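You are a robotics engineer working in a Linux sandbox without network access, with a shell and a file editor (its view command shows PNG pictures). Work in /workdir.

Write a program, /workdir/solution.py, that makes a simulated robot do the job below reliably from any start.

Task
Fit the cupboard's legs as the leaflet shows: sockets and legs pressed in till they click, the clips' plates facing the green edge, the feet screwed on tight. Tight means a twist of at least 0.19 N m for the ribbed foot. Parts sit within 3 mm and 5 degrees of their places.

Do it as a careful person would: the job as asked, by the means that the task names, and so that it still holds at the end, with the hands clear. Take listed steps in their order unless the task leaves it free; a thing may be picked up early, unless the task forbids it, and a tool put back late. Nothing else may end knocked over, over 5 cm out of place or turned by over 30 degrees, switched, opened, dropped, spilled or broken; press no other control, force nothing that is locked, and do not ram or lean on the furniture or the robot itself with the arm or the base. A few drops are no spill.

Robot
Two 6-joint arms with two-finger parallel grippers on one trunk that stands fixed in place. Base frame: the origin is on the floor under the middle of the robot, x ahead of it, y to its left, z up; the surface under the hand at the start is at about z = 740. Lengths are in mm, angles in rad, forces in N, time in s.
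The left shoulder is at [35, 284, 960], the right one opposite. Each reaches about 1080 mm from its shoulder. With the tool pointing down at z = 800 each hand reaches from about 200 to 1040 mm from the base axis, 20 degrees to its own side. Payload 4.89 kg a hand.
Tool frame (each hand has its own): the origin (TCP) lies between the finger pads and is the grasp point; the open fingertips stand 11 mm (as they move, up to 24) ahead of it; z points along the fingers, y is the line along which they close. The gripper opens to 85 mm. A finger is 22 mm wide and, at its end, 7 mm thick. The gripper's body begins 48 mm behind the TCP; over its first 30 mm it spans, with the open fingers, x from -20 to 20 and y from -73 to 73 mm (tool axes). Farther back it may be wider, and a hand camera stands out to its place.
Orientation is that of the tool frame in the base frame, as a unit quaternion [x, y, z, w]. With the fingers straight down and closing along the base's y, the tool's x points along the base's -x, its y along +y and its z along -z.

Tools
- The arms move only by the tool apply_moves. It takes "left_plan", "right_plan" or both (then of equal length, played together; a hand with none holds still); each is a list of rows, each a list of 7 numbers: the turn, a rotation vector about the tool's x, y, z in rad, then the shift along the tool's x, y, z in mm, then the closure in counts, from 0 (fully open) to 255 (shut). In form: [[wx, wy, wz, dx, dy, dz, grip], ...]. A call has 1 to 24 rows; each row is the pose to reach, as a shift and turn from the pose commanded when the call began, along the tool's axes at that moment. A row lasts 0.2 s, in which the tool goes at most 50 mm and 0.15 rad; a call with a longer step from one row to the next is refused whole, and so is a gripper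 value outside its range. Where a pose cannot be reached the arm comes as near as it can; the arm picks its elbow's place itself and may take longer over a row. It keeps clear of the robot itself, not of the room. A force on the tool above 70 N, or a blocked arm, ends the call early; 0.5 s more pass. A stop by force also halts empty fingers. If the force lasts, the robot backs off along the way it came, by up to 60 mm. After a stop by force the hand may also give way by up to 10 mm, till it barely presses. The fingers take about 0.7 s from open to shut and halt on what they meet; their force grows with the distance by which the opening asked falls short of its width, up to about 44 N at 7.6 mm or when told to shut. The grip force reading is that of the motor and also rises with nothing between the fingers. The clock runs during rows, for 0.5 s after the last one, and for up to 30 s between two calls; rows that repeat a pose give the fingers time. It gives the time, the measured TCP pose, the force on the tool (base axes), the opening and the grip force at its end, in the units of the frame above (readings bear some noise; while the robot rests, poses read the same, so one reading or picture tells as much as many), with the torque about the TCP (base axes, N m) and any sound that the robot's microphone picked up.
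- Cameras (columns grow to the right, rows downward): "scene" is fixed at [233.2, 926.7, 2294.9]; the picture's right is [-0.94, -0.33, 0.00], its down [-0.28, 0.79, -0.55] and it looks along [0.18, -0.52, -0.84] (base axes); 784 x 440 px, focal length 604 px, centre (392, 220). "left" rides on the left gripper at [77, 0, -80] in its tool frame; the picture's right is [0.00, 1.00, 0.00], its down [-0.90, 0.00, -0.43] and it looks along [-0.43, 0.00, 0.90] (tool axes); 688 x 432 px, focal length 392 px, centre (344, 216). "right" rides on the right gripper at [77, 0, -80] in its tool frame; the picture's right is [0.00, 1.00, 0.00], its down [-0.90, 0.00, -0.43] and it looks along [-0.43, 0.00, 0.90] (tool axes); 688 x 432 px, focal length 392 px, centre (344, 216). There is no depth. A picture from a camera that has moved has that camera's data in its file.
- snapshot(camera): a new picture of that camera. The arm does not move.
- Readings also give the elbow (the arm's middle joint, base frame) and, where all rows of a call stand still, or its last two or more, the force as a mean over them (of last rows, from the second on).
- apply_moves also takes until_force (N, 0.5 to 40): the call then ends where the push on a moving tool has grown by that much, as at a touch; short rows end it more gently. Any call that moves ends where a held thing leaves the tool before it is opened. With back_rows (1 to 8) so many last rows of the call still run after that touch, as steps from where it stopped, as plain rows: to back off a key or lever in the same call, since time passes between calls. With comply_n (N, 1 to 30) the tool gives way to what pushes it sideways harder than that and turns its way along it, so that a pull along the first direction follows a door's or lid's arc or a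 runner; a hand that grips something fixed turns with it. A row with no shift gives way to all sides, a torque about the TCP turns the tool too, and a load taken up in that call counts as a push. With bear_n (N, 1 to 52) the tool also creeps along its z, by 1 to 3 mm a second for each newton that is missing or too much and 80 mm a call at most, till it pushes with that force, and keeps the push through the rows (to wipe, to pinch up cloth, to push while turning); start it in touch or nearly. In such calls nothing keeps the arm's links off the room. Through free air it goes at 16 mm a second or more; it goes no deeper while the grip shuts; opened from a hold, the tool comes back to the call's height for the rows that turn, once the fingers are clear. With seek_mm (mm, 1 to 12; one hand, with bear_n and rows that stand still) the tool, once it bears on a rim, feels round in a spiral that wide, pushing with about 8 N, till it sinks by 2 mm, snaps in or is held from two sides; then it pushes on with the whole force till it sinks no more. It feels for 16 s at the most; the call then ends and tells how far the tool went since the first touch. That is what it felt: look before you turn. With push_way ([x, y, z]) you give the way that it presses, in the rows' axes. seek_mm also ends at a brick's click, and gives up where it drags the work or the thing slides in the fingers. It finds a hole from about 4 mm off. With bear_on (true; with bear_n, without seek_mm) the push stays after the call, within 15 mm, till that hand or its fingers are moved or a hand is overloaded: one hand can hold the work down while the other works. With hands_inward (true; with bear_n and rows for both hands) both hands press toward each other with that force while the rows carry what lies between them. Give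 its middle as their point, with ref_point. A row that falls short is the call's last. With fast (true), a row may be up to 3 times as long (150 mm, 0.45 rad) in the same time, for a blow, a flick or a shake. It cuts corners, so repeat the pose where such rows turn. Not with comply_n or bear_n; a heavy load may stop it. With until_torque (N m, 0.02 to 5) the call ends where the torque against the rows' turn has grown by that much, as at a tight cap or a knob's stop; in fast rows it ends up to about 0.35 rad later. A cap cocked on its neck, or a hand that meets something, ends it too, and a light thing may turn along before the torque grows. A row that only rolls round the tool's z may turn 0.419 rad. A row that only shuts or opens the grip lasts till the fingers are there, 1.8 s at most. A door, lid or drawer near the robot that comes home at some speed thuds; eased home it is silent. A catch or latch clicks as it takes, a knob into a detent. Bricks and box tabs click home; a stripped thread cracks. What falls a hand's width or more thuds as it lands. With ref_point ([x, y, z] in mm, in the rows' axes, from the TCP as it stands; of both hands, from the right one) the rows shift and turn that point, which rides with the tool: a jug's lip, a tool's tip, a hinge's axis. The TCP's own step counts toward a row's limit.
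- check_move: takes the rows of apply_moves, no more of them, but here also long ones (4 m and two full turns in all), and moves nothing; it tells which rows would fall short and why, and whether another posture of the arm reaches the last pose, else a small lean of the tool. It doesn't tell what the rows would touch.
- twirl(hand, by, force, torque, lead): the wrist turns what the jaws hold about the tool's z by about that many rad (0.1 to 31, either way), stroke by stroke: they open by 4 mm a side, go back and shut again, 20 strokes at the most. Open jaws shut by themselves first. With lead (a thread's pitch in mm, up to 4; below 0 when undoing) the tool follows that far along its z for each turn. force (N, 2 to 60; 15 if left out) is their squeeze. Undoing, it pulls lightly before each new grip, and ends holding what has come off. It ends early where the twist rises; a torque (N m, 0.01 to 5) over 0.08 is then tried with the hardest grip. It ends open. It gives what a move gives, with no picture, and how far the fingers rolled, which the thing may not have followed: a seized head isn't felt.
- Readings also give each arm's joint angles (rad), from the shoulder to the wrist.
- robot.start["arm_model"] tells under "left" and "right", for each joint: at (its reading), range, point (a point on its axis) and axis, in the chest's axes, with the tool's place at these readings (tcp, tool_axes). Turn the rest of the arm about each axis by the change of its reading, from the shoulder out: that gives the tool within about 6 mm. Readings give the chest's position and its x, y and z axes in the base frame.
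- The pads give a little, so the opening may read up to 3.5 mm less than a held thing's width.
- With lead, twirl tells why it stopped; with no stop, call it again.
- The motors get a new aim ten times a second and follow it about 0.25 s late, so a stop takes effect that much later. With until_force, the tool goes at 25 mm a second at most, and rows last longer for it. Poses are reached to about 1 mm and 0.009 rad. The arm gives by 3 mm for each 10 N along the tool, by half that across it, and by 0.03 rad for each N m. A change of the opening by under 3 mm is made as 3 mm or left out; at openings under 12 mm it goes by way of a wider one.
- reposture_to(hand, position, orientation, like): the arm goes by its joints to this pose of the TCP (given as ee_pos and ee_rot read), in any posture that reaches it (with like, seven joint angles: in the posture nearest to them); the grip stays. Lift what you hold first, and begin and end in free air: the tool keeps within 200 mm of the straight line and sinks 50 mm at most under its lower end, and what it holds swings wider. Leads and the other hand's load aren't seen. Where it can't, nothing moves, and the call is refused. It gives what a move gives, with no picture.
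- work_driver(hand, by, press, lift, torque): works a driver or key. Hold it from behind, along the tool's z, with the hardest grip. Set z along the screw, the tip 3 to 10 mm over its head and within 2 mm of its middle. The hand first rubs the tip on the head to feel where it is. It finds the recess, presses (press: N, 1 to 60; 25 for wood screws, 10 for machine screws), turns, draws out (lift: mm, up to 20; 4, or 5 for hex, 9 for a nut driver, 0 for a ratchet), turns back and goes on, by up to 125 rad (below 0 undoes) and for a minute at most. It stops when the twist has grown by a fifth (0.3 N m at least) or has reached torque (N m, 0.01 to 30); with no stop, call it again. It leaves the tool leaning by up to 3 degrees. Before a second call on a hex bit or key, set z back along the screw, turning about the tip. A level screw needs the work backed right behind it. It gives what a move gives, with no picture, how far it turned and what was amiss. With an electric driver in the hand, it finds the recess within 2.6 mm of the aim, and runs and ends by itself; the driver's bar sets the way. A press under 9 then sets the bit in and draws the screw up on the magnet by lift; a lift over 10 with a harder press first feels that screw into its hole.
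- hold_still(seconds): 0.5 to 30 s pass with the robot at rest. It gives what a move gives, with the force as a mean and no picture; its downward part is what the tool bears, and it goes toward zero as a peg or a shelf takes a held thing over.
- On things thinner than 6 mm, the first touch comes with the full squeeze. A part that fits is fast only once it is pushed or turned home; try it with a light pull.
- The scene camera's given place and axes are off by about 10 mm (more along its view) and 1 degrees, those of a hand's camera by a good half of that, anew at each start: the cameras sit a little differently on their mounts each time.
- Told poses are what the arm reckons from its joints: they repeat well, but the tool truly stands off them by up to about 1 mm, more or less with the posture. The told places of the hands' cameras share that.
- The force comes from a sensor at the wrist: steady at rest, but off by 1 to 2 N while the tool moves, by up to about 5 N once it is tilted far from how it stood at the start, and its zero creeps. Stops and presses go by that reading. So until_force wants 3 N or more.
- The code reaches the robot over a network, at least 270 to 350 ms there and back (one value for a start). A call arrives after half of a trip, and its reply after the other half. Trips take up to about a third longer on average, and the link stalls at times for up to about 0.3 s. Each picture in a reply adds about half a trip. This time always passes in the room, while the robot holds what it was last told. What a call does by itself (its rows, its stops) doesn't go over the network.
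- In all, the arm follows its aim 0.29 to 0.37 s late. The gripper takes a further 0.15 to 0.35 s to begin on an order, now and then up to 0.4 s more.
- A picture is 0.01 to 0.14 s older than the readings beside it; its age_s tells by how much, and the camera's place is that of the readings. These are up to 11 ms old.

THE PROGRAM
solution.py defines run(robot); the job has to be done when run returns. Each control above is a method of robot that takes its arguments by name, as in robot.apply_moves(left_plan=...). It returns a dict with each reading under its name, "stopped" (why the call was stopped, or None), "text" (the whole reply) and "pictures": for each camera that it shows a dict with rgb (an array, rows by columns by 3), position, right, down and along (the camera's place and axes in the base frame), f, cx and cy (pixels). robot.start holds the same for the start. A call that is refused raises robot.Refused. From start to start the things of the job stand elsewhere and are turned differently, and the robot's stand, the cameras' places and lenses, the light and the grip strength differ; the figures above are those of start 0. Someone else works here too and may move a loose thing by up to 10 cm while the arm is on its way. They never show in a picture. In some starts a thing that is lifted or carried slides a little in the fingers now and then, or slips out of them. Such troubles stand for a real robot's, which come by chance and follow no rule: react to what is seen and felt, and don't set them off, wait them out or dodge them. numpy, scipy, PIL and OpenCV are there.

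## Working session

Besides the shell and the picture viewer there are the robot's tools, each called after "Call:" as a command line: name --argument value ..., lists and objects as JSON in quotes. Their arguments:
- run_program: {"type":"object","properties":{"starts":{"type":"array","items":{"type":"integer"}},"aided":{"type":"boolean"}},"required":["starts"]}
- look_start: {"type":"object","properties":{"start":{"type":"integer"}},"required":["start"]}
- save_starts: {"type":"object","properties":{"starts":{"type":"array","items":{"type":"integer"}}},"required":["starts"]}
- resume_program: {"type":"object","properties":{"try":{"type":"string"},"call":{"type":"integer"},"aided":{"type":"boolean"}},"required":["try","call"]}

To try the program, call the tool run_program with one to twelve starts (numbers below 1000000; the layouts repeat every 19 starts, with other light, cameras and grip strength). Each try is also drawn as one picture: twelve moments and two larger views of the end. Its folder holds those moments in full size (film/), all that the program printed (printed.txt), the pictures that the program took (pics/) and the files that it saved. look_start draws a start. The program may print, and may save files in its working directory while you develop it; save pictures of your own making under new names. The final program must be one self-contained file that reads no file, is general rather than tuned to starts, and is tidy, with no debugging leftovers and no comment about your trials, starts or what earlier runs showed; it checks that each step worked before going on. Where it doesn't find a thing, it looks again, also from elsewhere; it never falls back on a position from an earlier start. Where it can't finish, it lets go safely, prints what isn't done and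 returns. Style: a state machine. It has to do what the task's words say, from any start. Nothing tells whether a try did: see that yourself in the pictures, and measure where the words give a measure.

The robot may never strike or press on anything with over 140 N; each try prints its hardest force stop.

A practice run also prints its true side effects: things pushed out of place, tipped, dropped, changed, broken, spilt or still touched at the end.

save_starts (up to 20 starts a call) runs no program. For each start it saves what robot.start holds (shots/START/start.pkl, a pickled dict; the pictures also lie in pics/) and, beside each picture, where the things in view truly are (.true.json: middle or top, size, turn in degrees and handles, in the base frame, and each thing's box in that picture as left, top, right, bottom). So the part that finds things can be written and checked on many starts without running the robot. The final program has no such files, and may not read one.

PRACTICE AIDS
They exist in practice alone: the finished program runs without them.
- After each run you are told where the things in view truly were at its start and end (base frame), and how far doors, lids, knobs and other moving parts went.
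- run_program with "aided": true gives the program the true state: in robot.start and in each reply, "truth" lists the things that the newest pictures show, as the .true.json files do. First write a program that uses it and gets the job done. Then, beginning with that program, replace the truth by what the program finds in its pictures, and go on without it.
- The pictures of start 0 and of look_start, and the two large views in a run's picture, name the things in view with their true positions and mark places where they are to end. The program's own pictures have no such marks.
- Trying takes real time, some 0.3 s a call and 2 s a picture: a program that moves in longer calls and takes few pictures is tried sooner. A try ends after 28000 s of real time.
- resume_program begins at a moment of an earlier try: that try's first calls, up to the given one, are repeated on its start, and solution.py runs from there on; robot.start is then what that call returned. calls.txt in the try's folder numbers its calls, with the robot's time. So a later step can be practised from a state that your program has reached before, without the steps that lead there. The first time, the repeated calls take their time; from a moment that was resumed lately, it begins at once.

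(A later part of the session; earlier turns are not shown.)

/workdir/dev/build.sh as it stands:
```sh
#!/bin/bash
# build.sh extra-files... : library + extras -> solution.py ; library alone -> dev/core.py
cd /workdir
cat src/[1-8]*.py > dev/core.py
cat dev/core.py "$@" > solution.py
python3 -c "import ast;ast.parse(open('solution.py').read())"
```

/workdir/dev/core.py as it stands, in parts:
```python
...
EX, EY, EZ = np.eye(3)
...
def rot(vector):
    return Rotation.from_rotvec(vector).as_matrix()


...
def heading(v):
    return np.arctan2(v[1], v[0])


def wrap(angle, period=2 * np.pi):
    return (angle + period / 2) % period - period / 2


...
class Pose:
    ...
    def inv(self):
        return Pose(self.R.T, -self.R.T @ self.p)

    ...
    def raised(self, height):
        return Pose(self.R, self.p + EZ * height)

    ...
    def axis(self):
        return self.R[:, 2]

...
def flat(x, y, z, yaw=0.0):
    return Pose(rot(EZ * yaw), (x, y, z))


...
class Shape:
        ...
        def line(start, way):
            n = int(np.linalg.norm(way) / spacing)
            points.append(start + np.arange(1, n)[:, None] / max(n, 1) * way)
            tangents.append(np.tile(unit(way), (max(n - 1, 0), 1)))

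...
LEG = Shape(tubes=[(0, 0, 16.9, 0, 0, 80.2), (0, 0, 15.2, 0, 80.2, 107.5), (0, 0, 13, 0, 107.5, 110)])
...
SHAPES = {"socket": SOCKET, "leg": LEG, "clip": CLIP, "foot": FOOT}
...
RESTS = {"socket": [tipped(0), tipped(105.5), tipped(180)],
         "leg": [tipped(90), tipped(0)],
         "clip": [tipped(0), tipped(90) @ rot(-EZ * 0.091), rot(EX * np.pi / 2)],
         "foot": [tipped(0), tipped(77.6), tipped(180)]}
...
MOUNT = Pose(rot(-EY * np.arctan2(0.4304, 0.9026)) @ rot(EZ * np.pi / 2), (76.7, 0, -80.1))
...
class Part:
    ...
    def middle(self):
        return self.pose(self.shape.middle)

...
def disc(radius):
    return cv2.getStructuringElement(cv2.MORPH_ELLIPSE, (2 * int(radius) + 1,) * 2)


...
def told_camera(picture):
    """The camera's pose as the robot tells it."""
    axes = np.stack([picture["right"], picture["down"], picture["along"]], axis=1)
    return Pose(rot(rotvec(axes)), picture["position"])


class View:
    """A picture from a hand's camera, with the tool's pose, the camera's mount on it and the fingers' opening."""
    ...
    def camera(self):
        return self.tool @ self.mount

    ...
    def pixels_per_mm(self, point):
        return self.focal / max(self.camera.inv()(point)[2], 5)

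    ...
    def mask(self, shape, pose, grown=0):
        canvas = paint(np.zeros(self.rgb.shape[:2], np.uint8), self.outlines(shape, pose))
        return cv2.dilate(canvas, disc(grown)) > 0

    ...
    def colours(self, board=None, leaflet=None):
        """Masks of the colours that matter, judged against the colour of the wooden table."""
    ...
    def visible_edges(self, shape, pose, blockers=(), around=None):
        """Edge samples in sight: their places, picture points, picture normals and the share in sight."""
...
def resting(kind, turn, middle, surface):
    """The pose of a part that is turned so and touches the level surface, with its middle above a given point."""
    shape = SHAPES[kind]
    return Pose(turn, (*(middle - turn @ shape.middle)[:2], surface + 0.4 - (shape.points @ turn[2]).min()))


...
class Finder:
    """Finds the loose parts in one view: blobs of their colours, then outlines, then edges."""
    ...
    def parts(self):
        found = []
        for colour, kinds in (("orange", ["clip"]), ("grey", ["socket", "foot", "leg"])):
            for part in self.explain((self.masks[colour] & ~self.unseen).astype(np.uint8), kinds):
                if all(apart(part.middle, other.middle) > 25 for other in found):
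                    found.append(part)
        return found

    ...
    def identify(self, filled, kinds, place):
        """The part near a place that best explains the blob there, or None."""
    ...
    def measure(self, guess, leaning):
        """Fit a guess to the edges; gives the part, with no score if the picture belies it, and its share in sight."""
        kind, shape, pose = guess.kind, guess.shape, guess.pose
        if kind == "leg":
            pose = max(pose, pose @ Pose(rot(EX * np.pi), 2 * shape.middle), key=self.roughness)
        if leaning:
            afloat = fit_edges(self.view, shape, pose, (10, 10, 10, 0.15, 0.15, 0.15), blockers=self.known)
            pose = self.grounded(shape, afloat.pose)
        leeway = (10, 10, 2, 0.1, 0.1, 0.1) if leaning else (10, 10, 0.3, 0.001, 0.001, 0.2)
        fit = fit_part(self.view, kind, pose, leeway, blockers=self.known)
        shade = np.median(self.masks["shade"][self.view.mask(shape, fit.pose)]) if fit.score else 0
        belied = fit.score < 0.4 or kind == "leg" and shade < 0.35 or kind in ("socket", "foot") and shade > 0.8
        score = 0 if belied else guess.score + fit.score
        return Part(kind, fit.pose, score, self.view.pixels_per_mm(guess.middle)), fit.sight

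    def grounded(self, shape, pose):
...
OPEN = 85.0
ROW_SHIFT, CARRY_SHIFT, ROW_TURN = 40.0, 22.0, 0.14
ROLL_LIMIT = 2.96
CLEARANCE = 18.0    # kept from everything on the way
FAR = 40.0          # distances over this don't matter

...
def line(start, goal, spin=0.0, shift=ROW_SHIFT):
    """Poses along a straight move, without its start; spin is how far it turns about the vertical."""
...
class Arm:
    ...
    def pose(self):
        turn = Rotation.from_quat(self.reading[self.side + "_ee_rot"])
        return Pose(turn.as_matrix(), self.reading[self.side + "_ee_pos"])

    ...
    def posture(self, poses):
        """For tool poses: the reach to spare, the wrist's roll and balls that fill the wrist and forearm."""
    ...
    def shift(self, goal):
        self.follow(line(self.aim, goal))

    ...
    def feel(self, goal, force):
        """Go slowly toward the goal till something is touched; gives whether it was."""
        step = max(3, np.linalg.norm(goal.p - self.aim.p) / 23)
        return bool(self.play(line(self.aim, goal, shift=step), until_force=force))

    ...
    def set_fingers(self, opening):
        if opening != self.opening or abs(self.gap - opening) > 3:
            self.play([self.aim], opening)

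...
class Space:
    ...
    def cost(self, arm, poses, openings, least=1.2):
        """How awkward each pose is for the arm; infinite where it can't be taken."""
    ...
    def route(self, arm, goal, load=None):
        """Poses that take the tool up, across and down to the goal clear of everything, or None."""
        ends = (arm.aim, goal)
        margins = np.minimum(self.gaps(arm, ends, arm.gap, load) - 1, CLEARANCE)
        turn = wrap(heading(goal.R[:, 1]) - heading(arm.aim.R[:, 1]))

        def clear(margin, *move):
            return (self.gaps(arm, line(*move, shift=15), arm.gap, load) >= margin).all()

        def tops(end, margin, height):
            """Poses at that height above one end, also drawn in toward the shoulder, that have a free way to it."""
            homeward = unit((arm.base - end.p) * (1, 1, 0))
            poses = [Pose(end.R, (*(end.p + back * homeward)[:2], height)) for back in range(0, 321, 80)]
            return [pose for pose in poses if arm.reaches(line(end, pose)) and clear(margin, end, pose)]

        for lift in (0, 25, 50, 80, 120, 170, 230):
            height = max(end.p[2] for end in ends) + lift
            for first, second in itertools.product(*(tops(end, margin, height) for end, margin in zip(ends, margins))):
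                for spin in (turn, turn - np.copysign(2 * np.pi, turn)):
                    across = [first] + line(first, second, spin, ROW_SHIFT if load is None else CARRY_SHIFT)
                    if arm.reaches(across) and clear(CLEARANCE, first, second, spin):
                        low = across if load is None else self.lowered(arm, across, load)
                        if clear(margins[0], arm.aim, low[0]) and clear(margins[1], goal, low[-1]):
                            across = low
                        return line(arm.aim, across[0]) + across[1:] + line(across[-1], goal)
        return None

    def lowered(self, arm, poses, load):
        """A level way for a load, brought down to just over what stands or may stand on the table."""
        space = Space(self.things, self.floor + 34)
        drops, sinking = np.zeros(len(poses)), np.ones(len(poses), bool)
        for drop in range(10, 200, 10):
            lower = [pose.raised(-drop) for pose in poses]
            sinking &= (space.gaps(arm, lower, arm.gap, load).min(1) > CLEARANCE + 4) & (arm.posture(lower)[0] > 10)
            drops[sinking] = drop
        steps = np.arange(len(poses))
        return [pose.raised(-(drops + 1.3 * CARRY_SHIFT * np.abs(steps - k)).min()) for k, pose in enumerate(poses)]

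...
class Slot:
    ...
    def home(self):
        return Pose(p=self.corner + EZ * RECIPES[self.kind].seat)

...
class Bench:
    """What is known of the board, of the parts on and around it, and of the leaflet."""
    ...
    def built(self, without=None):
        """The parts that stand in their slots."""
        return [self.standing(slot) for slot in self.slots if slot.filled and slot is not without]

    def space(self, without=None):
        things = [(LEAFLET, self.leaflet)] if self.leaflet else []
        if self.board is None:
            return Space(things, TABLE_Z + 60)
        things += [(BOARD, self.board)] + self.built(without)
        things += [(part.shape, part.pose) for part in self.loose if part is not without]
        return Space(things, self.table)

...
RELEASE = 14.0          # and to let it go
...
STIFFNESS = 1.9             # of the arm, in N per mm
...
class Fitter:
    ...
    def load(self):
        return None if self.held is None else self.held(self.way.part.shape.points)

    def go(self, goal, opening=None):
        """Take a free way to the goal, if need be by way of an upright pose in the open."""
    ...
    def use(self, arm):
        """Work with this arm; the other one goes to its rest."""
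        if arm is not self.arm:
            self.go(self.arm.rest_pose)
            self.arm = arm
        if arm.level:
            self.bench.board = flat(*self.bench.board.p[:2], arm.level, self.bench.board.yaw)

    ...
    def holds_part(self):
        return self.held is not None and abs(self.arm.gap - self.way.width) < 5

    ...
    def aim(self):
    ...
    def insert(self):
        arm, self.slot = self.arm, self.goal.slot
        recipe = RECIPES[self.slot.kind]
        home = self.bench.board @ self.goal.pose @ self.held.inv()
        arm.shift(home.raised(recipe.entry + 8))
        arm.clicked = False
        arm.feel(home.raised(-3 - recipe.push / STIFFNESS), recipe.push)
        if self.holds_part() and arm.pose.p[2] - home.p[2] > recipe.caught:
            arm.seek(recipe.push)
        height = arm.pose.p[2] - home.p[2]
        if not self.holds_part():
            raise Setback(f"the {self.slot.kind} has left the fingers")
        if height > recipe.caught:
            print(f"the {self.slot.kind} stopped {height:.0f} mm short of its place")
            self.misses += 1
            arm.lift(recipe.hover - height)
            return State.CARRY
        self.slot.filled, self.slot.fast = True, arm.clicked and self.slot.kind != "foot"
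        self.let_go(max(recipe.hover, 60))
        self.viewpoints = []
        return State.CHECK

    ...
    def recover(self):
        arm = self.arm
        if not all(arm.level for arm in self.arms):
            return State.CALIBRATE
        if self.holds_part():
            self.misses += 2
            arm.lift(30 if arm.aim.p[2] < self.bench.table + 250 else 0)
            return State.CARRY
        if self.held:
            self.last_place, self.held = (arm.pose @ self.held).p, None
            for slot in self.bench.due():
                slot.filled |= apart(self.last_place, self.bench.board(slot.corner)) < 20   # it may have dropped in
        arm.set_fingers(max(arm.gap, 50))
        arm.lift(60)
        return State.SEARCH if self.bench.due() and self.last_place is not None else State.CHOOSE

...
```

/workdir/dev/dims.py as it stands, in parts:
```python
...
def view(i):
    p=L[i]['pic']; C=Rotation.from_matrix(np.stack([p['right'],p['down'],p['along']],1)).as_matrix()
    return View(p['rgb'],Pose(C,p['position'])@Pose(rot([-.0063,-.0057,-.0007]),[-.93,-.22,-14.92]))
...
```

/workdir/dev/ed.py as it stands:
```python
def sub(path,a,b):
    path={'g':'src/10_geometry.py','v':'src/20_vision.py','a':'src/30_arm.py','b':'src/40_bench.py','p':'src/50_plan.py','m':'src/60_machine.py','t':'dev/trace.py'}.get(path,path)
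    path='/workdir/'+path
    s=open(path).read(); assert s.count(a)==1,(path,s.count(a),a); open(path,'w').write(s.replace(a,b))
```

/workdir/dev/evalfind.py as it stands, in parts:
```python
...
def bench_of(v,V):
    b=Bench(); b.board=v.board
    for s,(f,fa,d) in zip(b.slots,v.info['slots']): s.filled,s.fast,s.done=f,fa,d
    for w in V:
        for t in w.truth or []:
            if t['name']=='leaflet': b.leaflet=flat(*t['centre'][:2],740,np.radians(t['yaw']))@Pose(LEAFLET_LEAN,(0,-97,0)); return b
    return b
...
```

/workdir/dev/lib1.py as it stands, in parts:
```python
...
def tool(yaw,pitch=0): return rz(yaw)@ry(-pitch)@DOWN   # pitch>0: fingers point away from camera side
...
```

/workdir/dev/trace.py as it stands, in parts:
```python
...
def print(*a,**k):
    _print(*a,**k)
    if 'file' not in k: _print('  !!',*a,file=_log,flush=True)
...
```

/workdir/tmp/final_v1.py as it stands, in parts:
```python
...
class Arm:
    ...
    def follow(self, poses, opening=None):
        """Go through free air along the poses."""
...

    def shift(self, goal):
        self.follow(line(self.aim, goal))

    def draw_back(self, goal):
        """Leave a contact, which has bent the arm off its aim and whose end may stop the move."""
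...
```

```bash
cd /workdir/runs/029_start36; sed -n 36,60p calls.txt; cat pics/050_right.json; cat > /workdir/dev/psheet.py <<'EOF'
import sys,glob,cv2,numpy as np,os
d=glob.glob(f'/workdir/runs/{sys.argv[1]}*')[0]; F=sorted(f for f in glob.glob(d+'/pics/*.png') if 'scene' not in f)
a,b=int(sys.argv[2]),int(sys.argv[3]); cols=int(sys.argv[4]) if len(sys.argv)>4 else 3; k=float(sys.argv[5]) if len(sys.argv)>5 else .8
I=[]
for f in F[a:b or None]:
    im=cv2.resize(cv2.imread(f),None,fx=k,fy=k,interpolation=cv2.INTER_AREA); cv2.putText(im,os.path.basename(f)[:-4],(4,16),0,.55,(0,0,255),2); I.append(im)
I+=[0*I[0]]*(-len(I)%cols)
cv2.imwrite('/workdir/tmp/ps.png',np.vstack([np.hstack(I[i:i+cols]) for i in range(0,len(I),cols)]))
EOF
python3 /workdir/dev/psheet.py 029_start36 19 31 3 .75
```

```text
36 110.0 s apply_moves
37 110.3 s snapshot
38 113.9 s apply_moves
39 114.3 s snapshot
40 148.4 s apply_moves
41 148.8 s snapshot
42 166.1 s apply_moves
43 171.9 s apply_moves
44 174.3 s apply_moves
45 175.7 s apply_moves
46 179.8 s apply_moves
47 180.1 s snapshot
48 182.2 s apply_moves
49 184.4 s apply_moves
50 186.2 s apply_moves
51 187.9 s apply_moves
52 191.8 s apply_moves
53 192.1 s snapshot
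54 201.3 s apply_moves
55 201.7 s snapshot
56 205.9 s apply_moves
57 206.2 s snapshot
58 212.4 s apply_moves
59 213.6 s apply_moves
60 213.9 s snapshot
{"position": [678.9, 33.8, 1118.9], "right": [-0.7446, -0.6674, 0.0033], "down": [-0.6675, 0.7446, -0.0082], "along": [0.0031, -0.0083, -1.0], "f": 391.9, "cx": 344.0, "cy": 216.0, "age_s": 0.017}
```

View /workdir/tmp/ps.png

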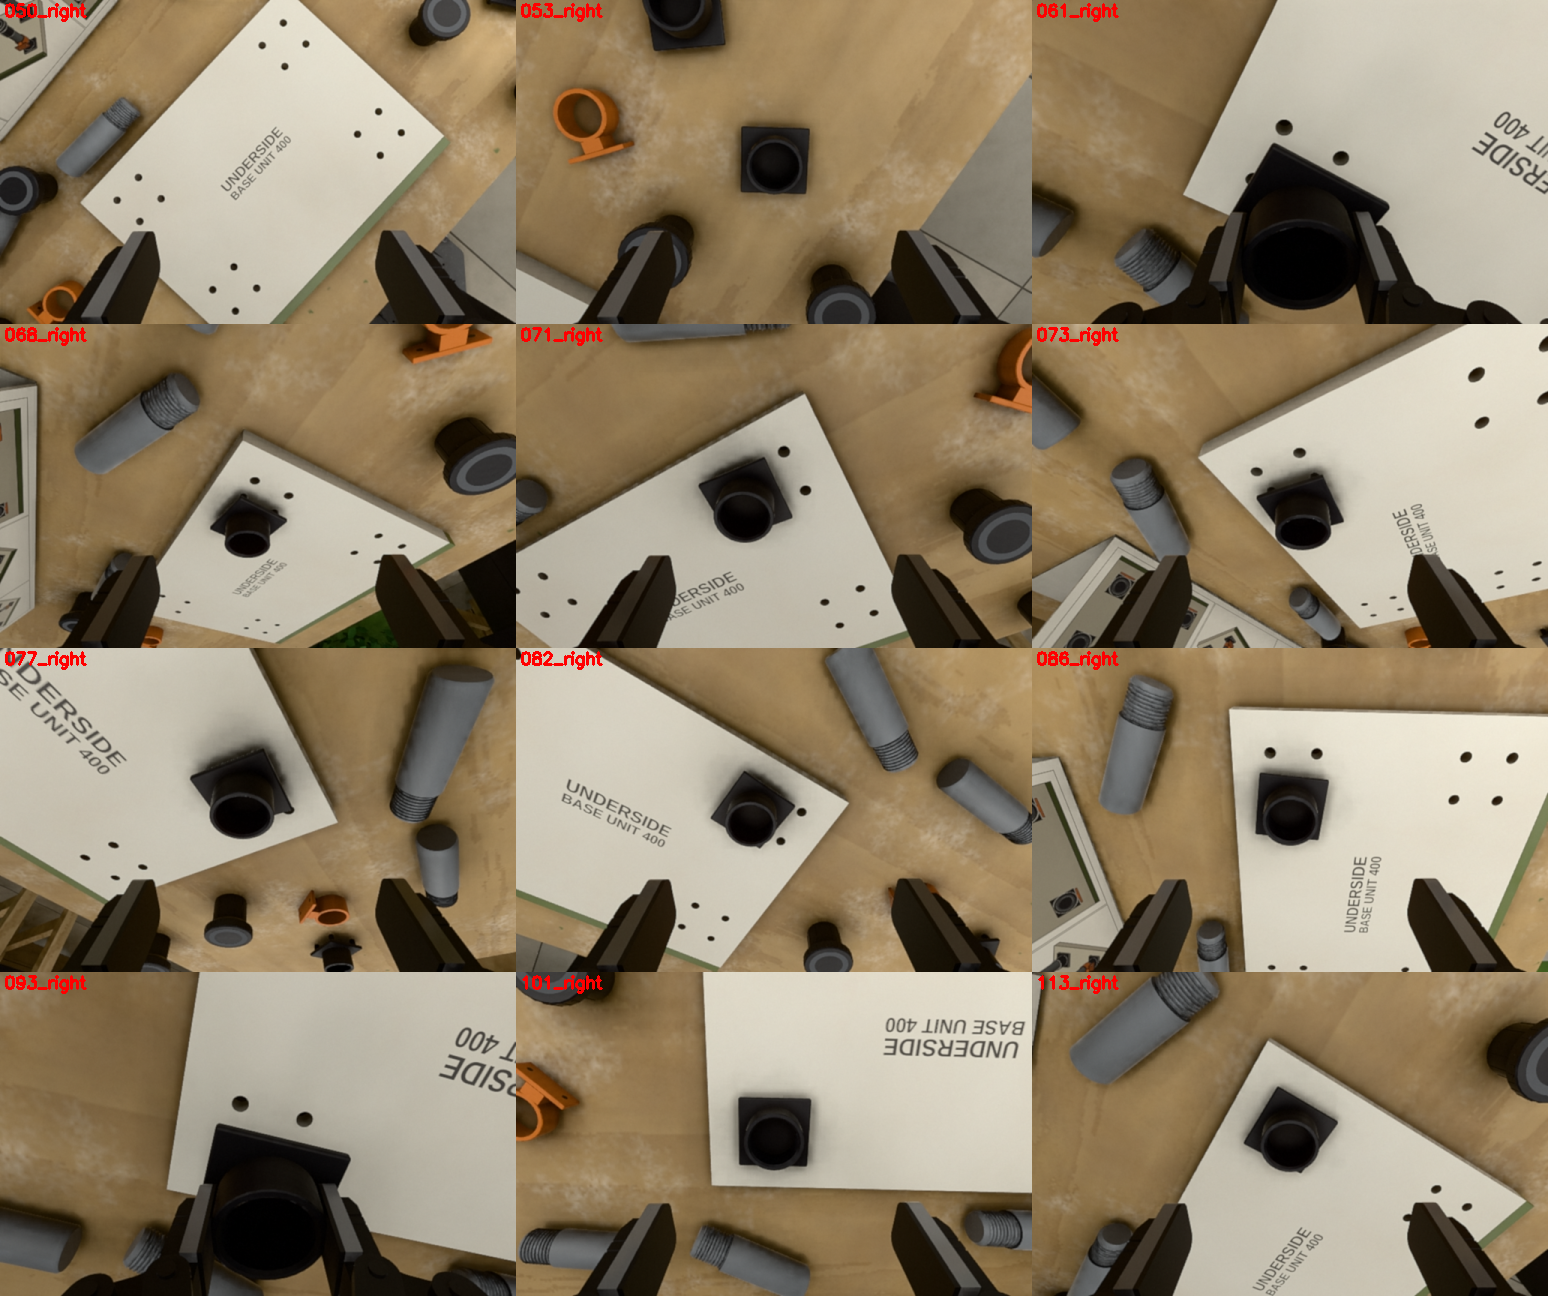

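```bash
cd /workdir; cat > solution.py <<'EOF'
def run(robot):
    print(robot.start["text"][:1500])
    r = robot.snapshot(camera="right")
    print([(t["name"], t["centre"], t["tilt"], t["yaw"]) for t in r.get("truth") or [] if "socket" in t["name"] or "base" in t["name"]])
EOF
cat runs/029_start36/pics/061_right.json
```

```text
{"position": [689.0, -134.5, 916.0], "right": [-0.4778, 0.8784, -0.0002], "down": [0.7933, 0.4316, 0.4292], "along": [0.3771, 0.2049, -0.9032], "f": 391.9, "cx": 344.0, "cy": 216.0, "age_s": 0.033}
```

Call:
resume_program --try "029_start36" --call 48 --aided true

```text
start 36: the program ran to its end; ended at 183 s after 1 calls; force stops 1, the hardest at 98 N; side effects: unit socket3 is still touched; picture: runs/030_start36/film.png
truly, at the start (base frame, mm): cupboard base middle [669.0, 34.0, 749.0], turned -92.0 degrees; orange plinth clip middle [751.0, 326.0, 750.0], turned 176.0 degrees; orange plinth clip middle [738.0, -299.0, 750.0], turned -134.0 degrees; leg socket middle [546.0, 434.0, 759.0], turned -79.0 degrees; grey leg middle [851.0, 136.0, 757.0], turned -93.0 degrees; ribbed foot middle [870.0, 239.0, 763.0], turned 95.0 degrees; leg socket middle [707.0, -415.0, 759.0], turned 124.0 degrees; grey leg middle [884.0, -121.0, 757.0], turned -117.0 degrees; ribbed foot middle [636.0, -237.0, 763.0], turned 127.0 degrees; leg socket middle [700.0, 488.0, 759.0], turned -58.0 degrees; grey leg middle [866.0, 324.0, 757.0], turned 104.0 degrees; ribbed foot middle [787.0, 413.0, 763.0], turned 96.0 degrees; leg socket middle [590.0, -347.0, 759.0], turned 118.0 degrees; grey leg middle [870.0, -270.0, 757.0], turned -95.0 degrees; ribbed foot middle [483.0, -268.0, 763.0], turned -51.0 degrees
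truly, at the end (base frame, mm): cupboard base middle [669.0, 34.0, 749.0], turned -92.0 degrees; orange plinth clip middle [751.0, 326.0, 750.0], turned 176.0 degrees; orange plinth clip middle [738.0, -299.0, 750.0], turned -134.0 degrees; leg socket middle [546.0, 434.0, 759.0], turned -79.0 degrees; grey leg middle [851.0, 136.0, 757.0], turned -93.0 degrees; ribbed foot middle [870.0, 239.0, 763.0], turned 95.0 degrees; leg socket middle [707.0, -415.0, 759.0], turned 124.0 degrees; grey leg middle [884.0, -121.0, 757.0], turned -117.0 degrees; ribbed foot middle [636.0, -237.0, 763.0], turned 127.0 degrees; leg socket middle [700.0, 488.0, 759.0], turned -58.0 degrees; grey leg middle [866.0, 324.0, 757.0], turned 104.0 degrees; ribbed foot middle [787.0, 413.0, 763.0], turned 96.0 degrees; leg socket middle [759.0, -75.0, 777.0], turned 174.0 degrees; grey leg middle [870.0, -270.0, 757.0], turned -95.0 degrees; ribbed foot middle [483.0, -268.0, 763.0], turned -51.0 degrees; leaflet middle [1049.0, 102.0, 873.0], turned -88.0 degrees
time_s: 182.2
left_ee_pos: [451.8, 571.0, 1081.9]
left_ee_rot: [-0.195, 0.981, 0.002, 0.0]
left_ft_force: [-0.7, 0.5, -1.1]
left_ft_torque: [-0.03, -0.11, 0.01]
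left_finger_gap: 85.2
left_grasp_force: 0.0
left_joint angles: [-0.689, -0.215, 0.0, 1.918, 1.703, 1.574, -0.297]
left_elbow: [-5.9, 356.8, 1375.0]
right_ee_pos: [761.0, -99.0, 820.7]
right_ee_rot: [-0.247, 0.969, 0.01, 0.002]
right_ft_force: [-0.1, 0.0, 4.5]
right_ft_torque: [-0.12, -0.02, -0.01]
right_finger_gap: 0.0
right_grasp_force: 11.5
right_joint angles: [0.248, 0.826, 0.0, 1.239, 2.068, 1.55, -0.251]
right_elbow: [360.9, -337.1, 1248.0]
right joints allow a turn about the tool's z of: [3.316, -2.793]
chest position: [-0.0, 0.1, 959.8]
chest axes: [[1.0, 0.0, 0.0001], [0.0, 1.0, -0.0002], [-0.0001, 0.0002, 1.0]]
stops so far: 1, the hardest at 98 N
stopped in row 1 (right hand): the force on the tool passed its limit at 98 N (the readings are from after the stop); the commanded pose is now the measured one
[('cupboard base', [669.0, 34.0, 749.0], 0, -92.0), ('leg socket', [546.0, 434.0, 759.0], 0, -79.0), ('leg socket', [707.0, -415.0, 759.0], 0, 124.0), ('leg socket', [700.0, 488.0, 759.0], 0, -58.0), ('leg socket', [759.0, -75.0, 777.0], 0, 174.0)]
```

```bash
cd /workdir; ls runs/029_start38/pics/*.png | grep -v scene | awk -F/ '{printf "%d:%s ", NR-1, $4}'; python3 dev/psheet.py 029_start38 32 56 4 .62; cp tmp/ps.png tmp/ps38.png; python3 dev/psheet.py 029_start35 -9 0 3 .7
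```

```text
0:000_left.png 1:000_right.png 2:004_left.png 3:006_left.png 4:009_left.png 5:011_left.png 6:014_left.png 7:016_left.png 8:019_left.png 9:022_left.png 10:024_left.png 11:030_right.png 12:032_right.png 13:035_right.png 14:037_right.png 15:040_right.png 16:042_right.png 17:045_right.png 18:048_right.png 19:050_right.png 20:053_right.png 21:061_right.png 22:069_right.png 23:072_right.png 24:079_right.png 25:087_right.png 26:100_right.png 27:102_right.png 28:109_right.png 29:117_right.png 30:120_right.png 31:127_right.png 32:135_right.png 33:146_right.png 34:148_right.png 35:155_right.png 36:163_right.png 37:174_right.png 38:176_right.png 39:187_right.png 40:194_right.png 41:206_right.png 42:222_right.png 43:226_left.png 44:235_left.png 45:238_left.png 46:245_left.png 47:253_left.png 48:255_left.png 49:257_left.png 50:267_left.png 51:271_right.png 52:284_right.png 53:290_right.png 54:297_right.png 55:308_right.png 56:310_right.png 57:317_right.png 58:324_right.png 59:327_left.png 60:334_left.png 61:341_left.png 62:343_left.png 63:349_left.png 64:357_left.png 65:367_left.png 66:381_left.png 67:383_left.png 68:390_left.png 69:397_left.png 70:407_left.png 71:419_left.png 72:421_left.png 73:427_left.png 74:434_left.png 75:445_left.png 76:457_left.png 77:460_right.png 78:466_right.png 79:474_right.png 80:484_right.png 81:496_right.png 82:498_right.png 83:500_right.png 84:509_right.png 
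```

View /workdir/tmp/ps38.png

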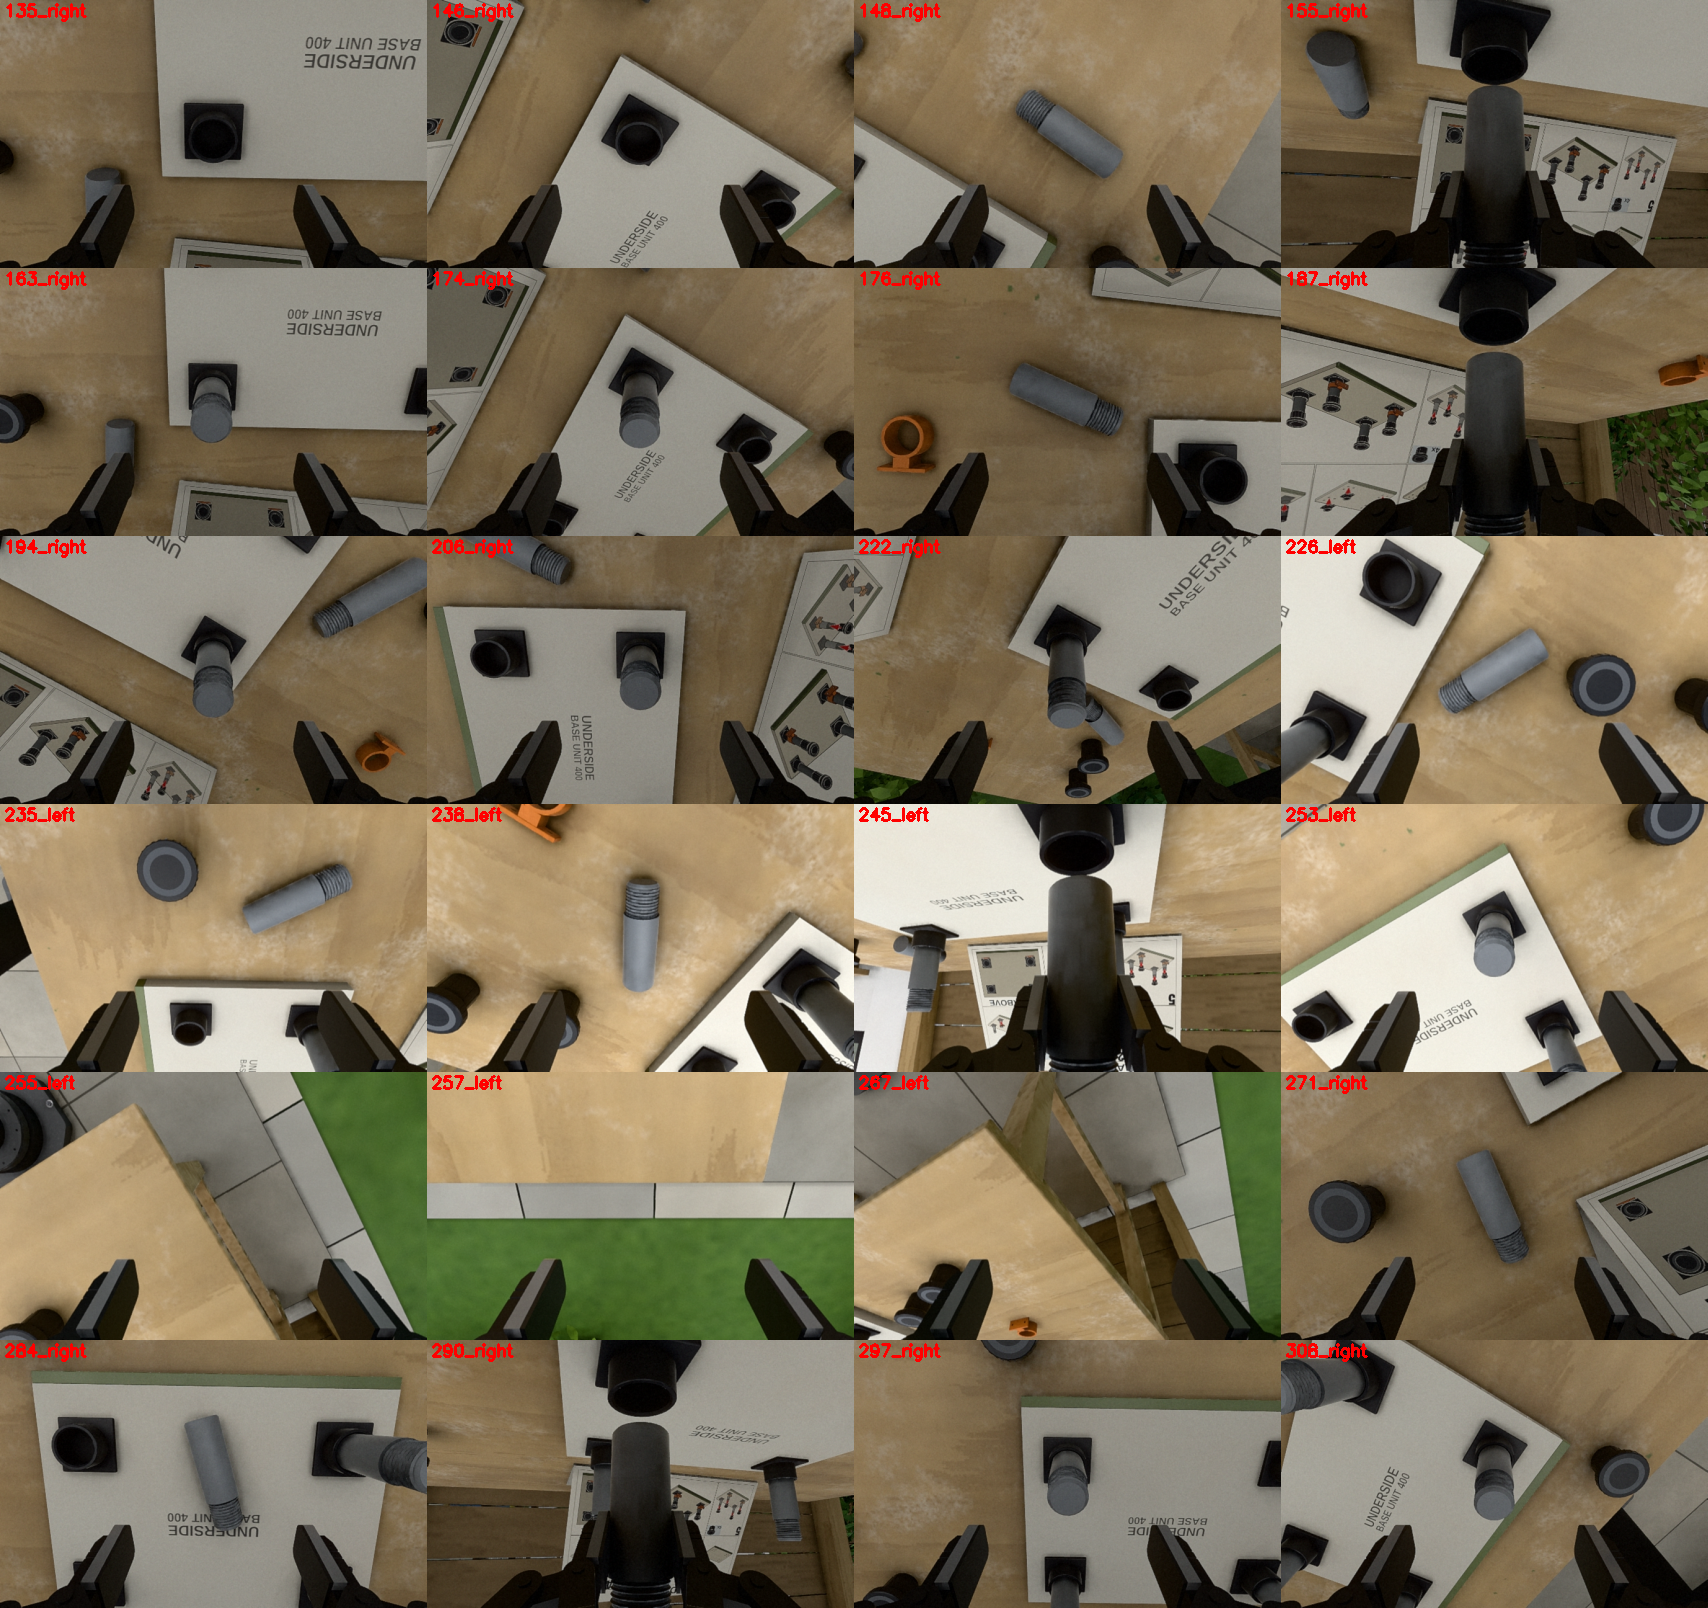

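View /workdir/tmp/ps.png

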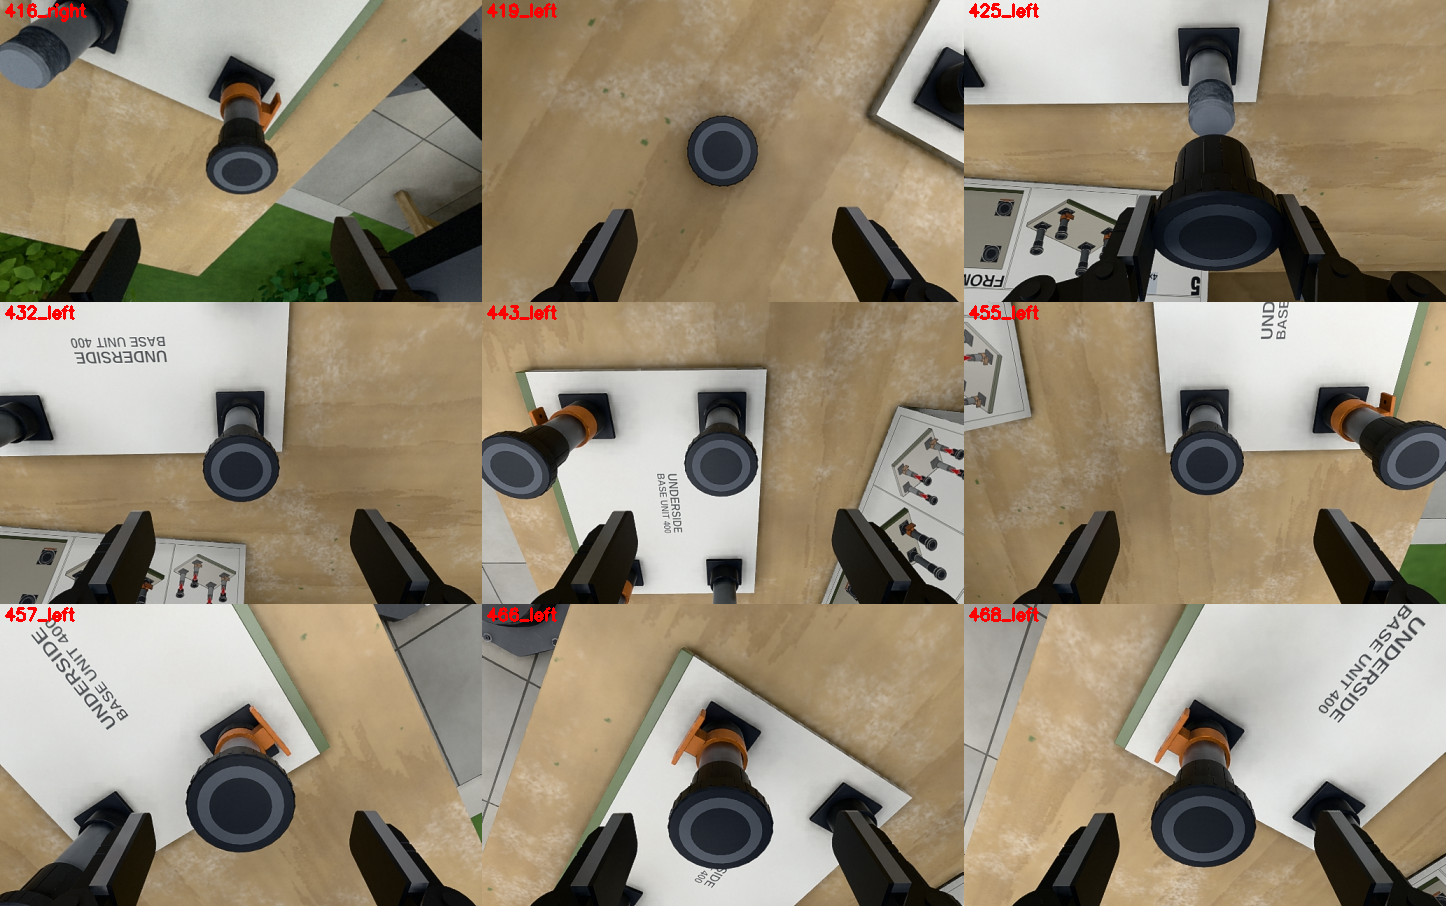

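```bash
cd /workdir/dev; cat > t7.py <<'EOF'
from views import *
import json
from evalfind import bench_of
def spread(v,shade,pose):
    m=cv2.erode(v.mask(LEG,pose).astype(np.uint8),disc(1))>0
    m2=v.mask(LEG,pose)
    a,b,c=np.percentile(shade[m2],[20,50,90]); return (c-a)/b,b
def pic(f,gap=85):
    j=json.load(open(f[:-4]+'.json')); j['rgb']=cv2.imread(f)[...,::-1]
    return View(j,told_camera(j)@MOUNT.inv(),MOUNT,gap)
b=Bench(); b.board=flat(671,-70,758,np.radians(-91))
for f in ('009_left','006_left','004_left','255_left','257_left','267_left'):
    v=pic(f'/workdir/runs/029_start38/pics/{f}.png'); F=Finder(v,b)
    print(f,[(p.middle.round(),round(p.score,2),np.round(spread(v,F.masks['shade'],p.pose),2)) for p in F.parts() if p.kind=='leg'],flush=True)
R=[]
for run in ('027_start31','027_start32','027_start33','027_start34','023_start27','023_start28','023_start29','023_start30'):
    V=load(run); final={v.info['side']:v.mount for v in V}; out=[]
    for i,v in enumerate(V):
        if v.held or not v.truth or v.camera.axis[2]>-.7: continue
        v.mount=final[v.info['side']]
        if i<24: v.board=V[24].board
        b=bench_of(v,V); shade=None
        for t in v.truth:
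            if t['name']=='grey leg' and t['tilt']>85:
                ps=resting('leg',rot(EZ*np.radians(t['yaw']))@RESTS['leg'][0],np.array(t['centre']),t['foot_top_z'][0])
                if v.camera.inv()(t['centre'])[2]>60 and v.visible_edges(LEG,ps,b.built())[3]>.85:
                    if shade is None: shade=v.colours(b.board,b.leaflet)['shade']
                    out.append(spread(v,shade,ps))
    out=np.array(out); print(run,len(out),np.percentile(out[:,0],[0,5,50,100]),np.percentile(out[:,1],[0,50,100]),flush=True)
V=load('027_start34'); v=V[1]; v.board=V[24].board; v.mount=V[7].mount
import core
F=Finder(v,bench_of(v,V)); 
for y in (613,):
    p=F.identify(F.masks['grey'].astype(np.uint8),['leg'],np.array([497,613,765.])); print(p)
    print(spread(v,F.masks['shade'],resting('leg',RESTS['leg'][0],np.array([497,613,758.]),740)))
EOF
python3 t7.py
```

```text
009_left [(array([826., 202., 757.]), 1.77, array([0.39, 0.8 ]))]
006_left [(array([517., 626., 757.]), 1.23, array([0.03, 0.97]))]
004_left [(array([627., 184., 757.]), 1.75, array([0.32, 0.81])), (array([826., 206., 757.]), 1.6, array([0.35, 0.74]))]
255_left []
257_left []
267_left []
027_start31 26 [0.24 0.28 0.4  1.17] [0.66 0.83 1.28]
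027_start32 30 [0.28 0.3  0.45 1.15] [0.52 0.79 1.29]
027_start33 15 [0.23 0.24 0.36 0.66] [0.72 0.8  1.23]
027_start34 28 [0.26 0.27 0.37 0.83] [0.65 0.81 0.9 ]
023_start27 50 [0.26 0.32 0.5  1.43] [0.61 0.8  1.33]
023_start28 57 [0.26 0.29 0.49 1.46] [0.65 0.86 1.35]
023_start29 60 [0.01 0.01 0.26 2.03] [0.28 0.9  1.63]
023_start30 45 [0.23 0.29 0.42 0.91] [0.69 0.84 1.16]
None
(np.float64(0.025125075520793613), np.float64(1.0931086540222168))
```

```bash
cd /workdir/dev; python3 - <<'EOF'
from ed import sub
sub('v','''        shade = np.median(self.masks["shade"][self.view.mask(shape, fit.pose)]) if fit.score else 0
        belied = fit.score < 0.4 or kind == "leg" and shade < 0.35 or kind in ("socket", "foot") and shade > 0.8
        score = 0 if belied else guess.score + fit.score
        return Part(kind, fit.pose, score, self.view.pixels_per_mm(guess.middle)), fit.sight
''','''        score = guess.score + fit.score if fit.score >= 0.4 and self.shades_suit(kind, fit.pose) else 0
        return Part(kind, fit.pose, score, self.view.pixels_per_mm(guess.middle)), fit.sight

    def shades_suit(self, kind, pose):
        """Sockets and feet are black; a leg is grey and, being round, unevenly lit."""
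        dark, middle, bright = np.percentile(self.masks["shade"][self.view.mask(SHAPES[kind], pose)], (20, 50, 90))
        if kind == "leg":
            return middle >= 0.35 and bright - dark > 0.12 * middle
        return kind == "clip" or middle <= 0.8
''')
sub('m','''        arm.shift(home.raised(recipe.entry + 8))
        arm.clicked = False
        arm.feel(home.raised(-3 - recipe.push / STIFFNESS), recipe.push)
        if self.holds_part() and arm.pose.p[2] - home.p[2] > recipe.caught:
''','''        arm.clicked = False
        if not arm.feel(home.raised(recipe.entry + 8), 8):
            arm.feel(home.raised(-3 - recipe.push / STIFFNESS), recipe.push)
        if self.holds_part() and recipe.caught < arm.pose.p[2] - home.p[2] < recipe.entry + 5:
''')
sub('m','''        arm.set_fingers(max(arm.gap, 50))
''','''        arm.set_fingers(min(arm.gap + RELEASE, OPEN))
''')
sub('m','''            self.go(self.arm.rest_pose)
        except''','''            self.go(self.arm.hub.raised(80))
        except''')
sub('a','''ROW_SHIFT, CARRY_SHIFT, ROW_TURN = 40.0, 22.0, 0.14
''','''ROW_SHIFT, CARRY_SHIFT, ROW_TURN = 40.0, 22.0, 0.14
LANDING_SHIFT = 11.0    # a load comes down slowly, since the fingers would strike it if it fell
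''')
sub('a','''ROLL_LIMIT = 2.96
CLEARANCE = 18.0    # kept from everything on the way
FAR = 40.0          # distances over this don't matter''','''ROLL_LIMIT = 2.96
CLEARANCE = 18.0        # kept from everything on the way
FAR = 40.0              # distances over this don't matter''')
sub('a','''        turn = wrap(heading(goal.R[:, 1]) - heading(arm.aim.R[:, 1]))
''','''        turn = wrap(heading(goal.R[:, 1]) - heading(arm.aim.R[:, 1]))
        pace, landing = (ROW_SHIFT, CARRY_SHIFT) if load is None else (CARRY_SHIFT, LANDING_SHIFT)
''')
sub('a','''spin, ROW_SHIFT if load is None else CARRY_SHIFT)''','''spin, pace)''')
sub('a','''line(across[-1], goal)
        return None''','''line(across[-1], goal, shift=landing)
        return None''')
sub('a','''(drops + 1.3 * CARRY_SHIFT * np.abs(steps - k))''','''(drops + CARRY_SHIFT * np.abs(steps - k))''')
EOF
bash build.sh; grep -n "\.shift(" ../solution.py
cat > t8.py <<'EOF'
from views import *
from evalfind import bench_of
for run in ('023_start27','023_start28','023_start29','023_start30'):
    V=load(run); final={v.info['side']:v.mount for v in V}; out={0:[],1:[]}
    for i,v in enumerate(V):
        if v.held or not v.truth or v.camera.axis[2]>-.7: continue
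        v.mount=final[v.info['side']]
        if i<24: v.board=V[24].board
        b=bench_of(v,V); shade=None
        if b.slots[10].filled or b.slots[8].filled or b.slots[9].filled: continue
        for t in v.truth:
            if t['name']=='grey leg' and t['centre'][2]>740 and (t['tilt']>85 or t['tilt']<3):
                k=int(t['tilt']<3)
                ps=resting('leg',rot(EZ*np.radians(t['yaw']))@RESTS['leg'][k],np.array(t['centre']),t['foot_top_z'][0])
                if v.camera.inv()(t['centre'])[2]>60 and v.visible_edges(LEG,ps)[3]>.85:
                    if shade is None: shade=v.colours(b.board,b.leaflet)['shade']
                    a,m,c=np.percentile(shade[v.mask(LEG,ps)],[20,50,90]); out[k].append((c-a)/m)
    print(run,[(len(o),np.percentile(o,[0,5,50]) if o else '') for o in out.values()],flush=True)
import testplan
for s in (0,5,13):
    arms,b=testplan.load(s)
    for sl in b.slots: sl.filled=sl.done=True
    b.loose=[]
    for a in arms: print(s,a.side,b.space().cost(a,[a.hub.raised(80)],(85,)),a.posture([a.hub.raised(80)])[0],b.space().route(a,a.hub.raised(80)) is not None)
EOF
python3 t8.py
```

```text
1712:        arm.shift(way.tool.raised(30))
023_start27 [(52, array([0.26, 0.32, 0.5 ])), (9, array([0.28, 0.3 , 0.43]))]
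023_start28 [(55, array([0.26, 0.29, 0.49])), (22, array([0.18, 0.26, 0.71]))]
023_start29 [(31, array([0.2 , 0.26, 0.35])), (30, array([0.2 , 0.24, 0.73]))]
023_start30 [(45, array([0.23, 0.29, 0.42])), (20, array([0.12, 0.27, 0.82]))]
0 left [0.] [225.1] True
0 right [0.] [224.95] True
5 left [0.] [225.19] True
5 right [0.] [224.82] True
13 left [0.] [224.94] True
13 right [0.] [224.89] True
```

```bash
cd /workdir/dev; python3 - <<'EOF'
from ed import sub
sub('v','bright - dark > 0.12 * middle','bright - dark > 0.1 * middle')
sub('m','arm.shift(way.tool.raised(30))','arm.follow(line(arm.aim, way.tool.raised(30)))')
sub('a','''    def shift(self, goal):
        self.follow(line(self.aim, goal))

''','')
EOF
cd ..; bash dev/build.sh; cp solution.py tmp/final_v2.py; md5sum solution.py; awk 'length>120' solution.py; diff tmp/final_v1.py solution.py
```

```text
9ca747d2f362ca863b1198d96b001e19  solution.py
755,757c755
<         shade = np.median(self.masks["shade"][self.view.mask(shape, fit.pose)]) if fit.score else 0
<         belied = fit.score < 0.4 or kind == "leg" and shade < 0.35 or kind in ("socket", "foot") and shade > 0.8
<         score = 0 if belied else guess.score + fit.score
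---
>         score = guess.score + fit.score if fit.score >= 0.4 and self.shades_suit(kind, fit.pose) else 0
759a758,764
>     def shades_suit(self, kind, pose):
>         """Sockets and feet are black; a leg is grey and, being round, unevenly lit."""
>         dark, middle, bright = np.percentile(self.masks["shade"][self.view.mask(SHAPES[kind], pose)], (20, 50, 90))
>         if kind == "leg":
>             return middle >= 0.35 and bright - dark > 0.1 * middle
>         return kind == "clip" or middle <= 0.8
> 
777a783
> LANDING_SHIFT = 11.0    # a load comes down slowly, since the fingers would strike it if it fell
779,780c785,786
< CLEARANCE = 18.0    # kept from everything on the way
< FAR = 40.0          # distances over this don't matter
---
> CLEARANCE = 18.0        # kept from everything on the way
> FAR = 40.0              # distances over this don't matter
891,893d896
<     def shift(self, goal):
<         self.follow(line(self.aim, goal))
< 
993a997
>         pace, landing = (ROW_SHIFT, CARRY_SHIFT) if load is None else (CARRY_SHIFT, LANDING_SHIFT)
1008c1012
<                     across = [first] + line(first, second, spin, ROW_SHIFT if load is None else CARRY_SHIFT)
---
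>                     across = [first] + line(first, second, spin, pace)
1013c1017
<                         return line(arm.aim, across[0]) + across[1:] + line(across[-1], goal)
---
>                         return line(arm.aim, across[0]) + across[1:] + line(across[-1], goal, shift=landing)
1025c1029
<         return [pose.raised(-(drops + 1.3 * CARRY_SHIFT * np.abs(steps - k)).min()) for k, pose in enumerate(poses)]
---
>         return [pose.raised(-(drops + CARRY_SHIFT * np.abs(steps - k)).min()) for k, pose in enumerate(poses)]
1705c1709
<         arm.shift(way.tool.raised(30))
---
>         arm.follow(line(arm.aim, way.tool.raised(30)))
1744d1747
<         arm.shift(home.raised(recipe.entry + 8))
1746,1747c1749,1751
<         arm.feel(home.raised(-3 - recipe.push / STIFFNESS), recipe.push)
<         if self.holds_part() and arm.pose.p[2] - home.p[2] > recipe.caught:
---
>         if not arm.feel(home.raised(recipe.entry + 8), 8):
>             arm.feel(home.raised(-3 - recipe.push / STIFFNESS), recipe.push)
>         if self.holds_part() and recipe.caught < arm.pose.p[2] - home.p[2] < recipe.entry + 5:
1898c1902
<         arm.set_fingers(max(arm.gap, 50))
---
>         arm.set_fingers(min(arm.gap + RELEASE, OPEN))
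1915c1919
<             self.go(self.arm.rest_pose)
---
>             self.go(self.arm.hub.raised(80))
```

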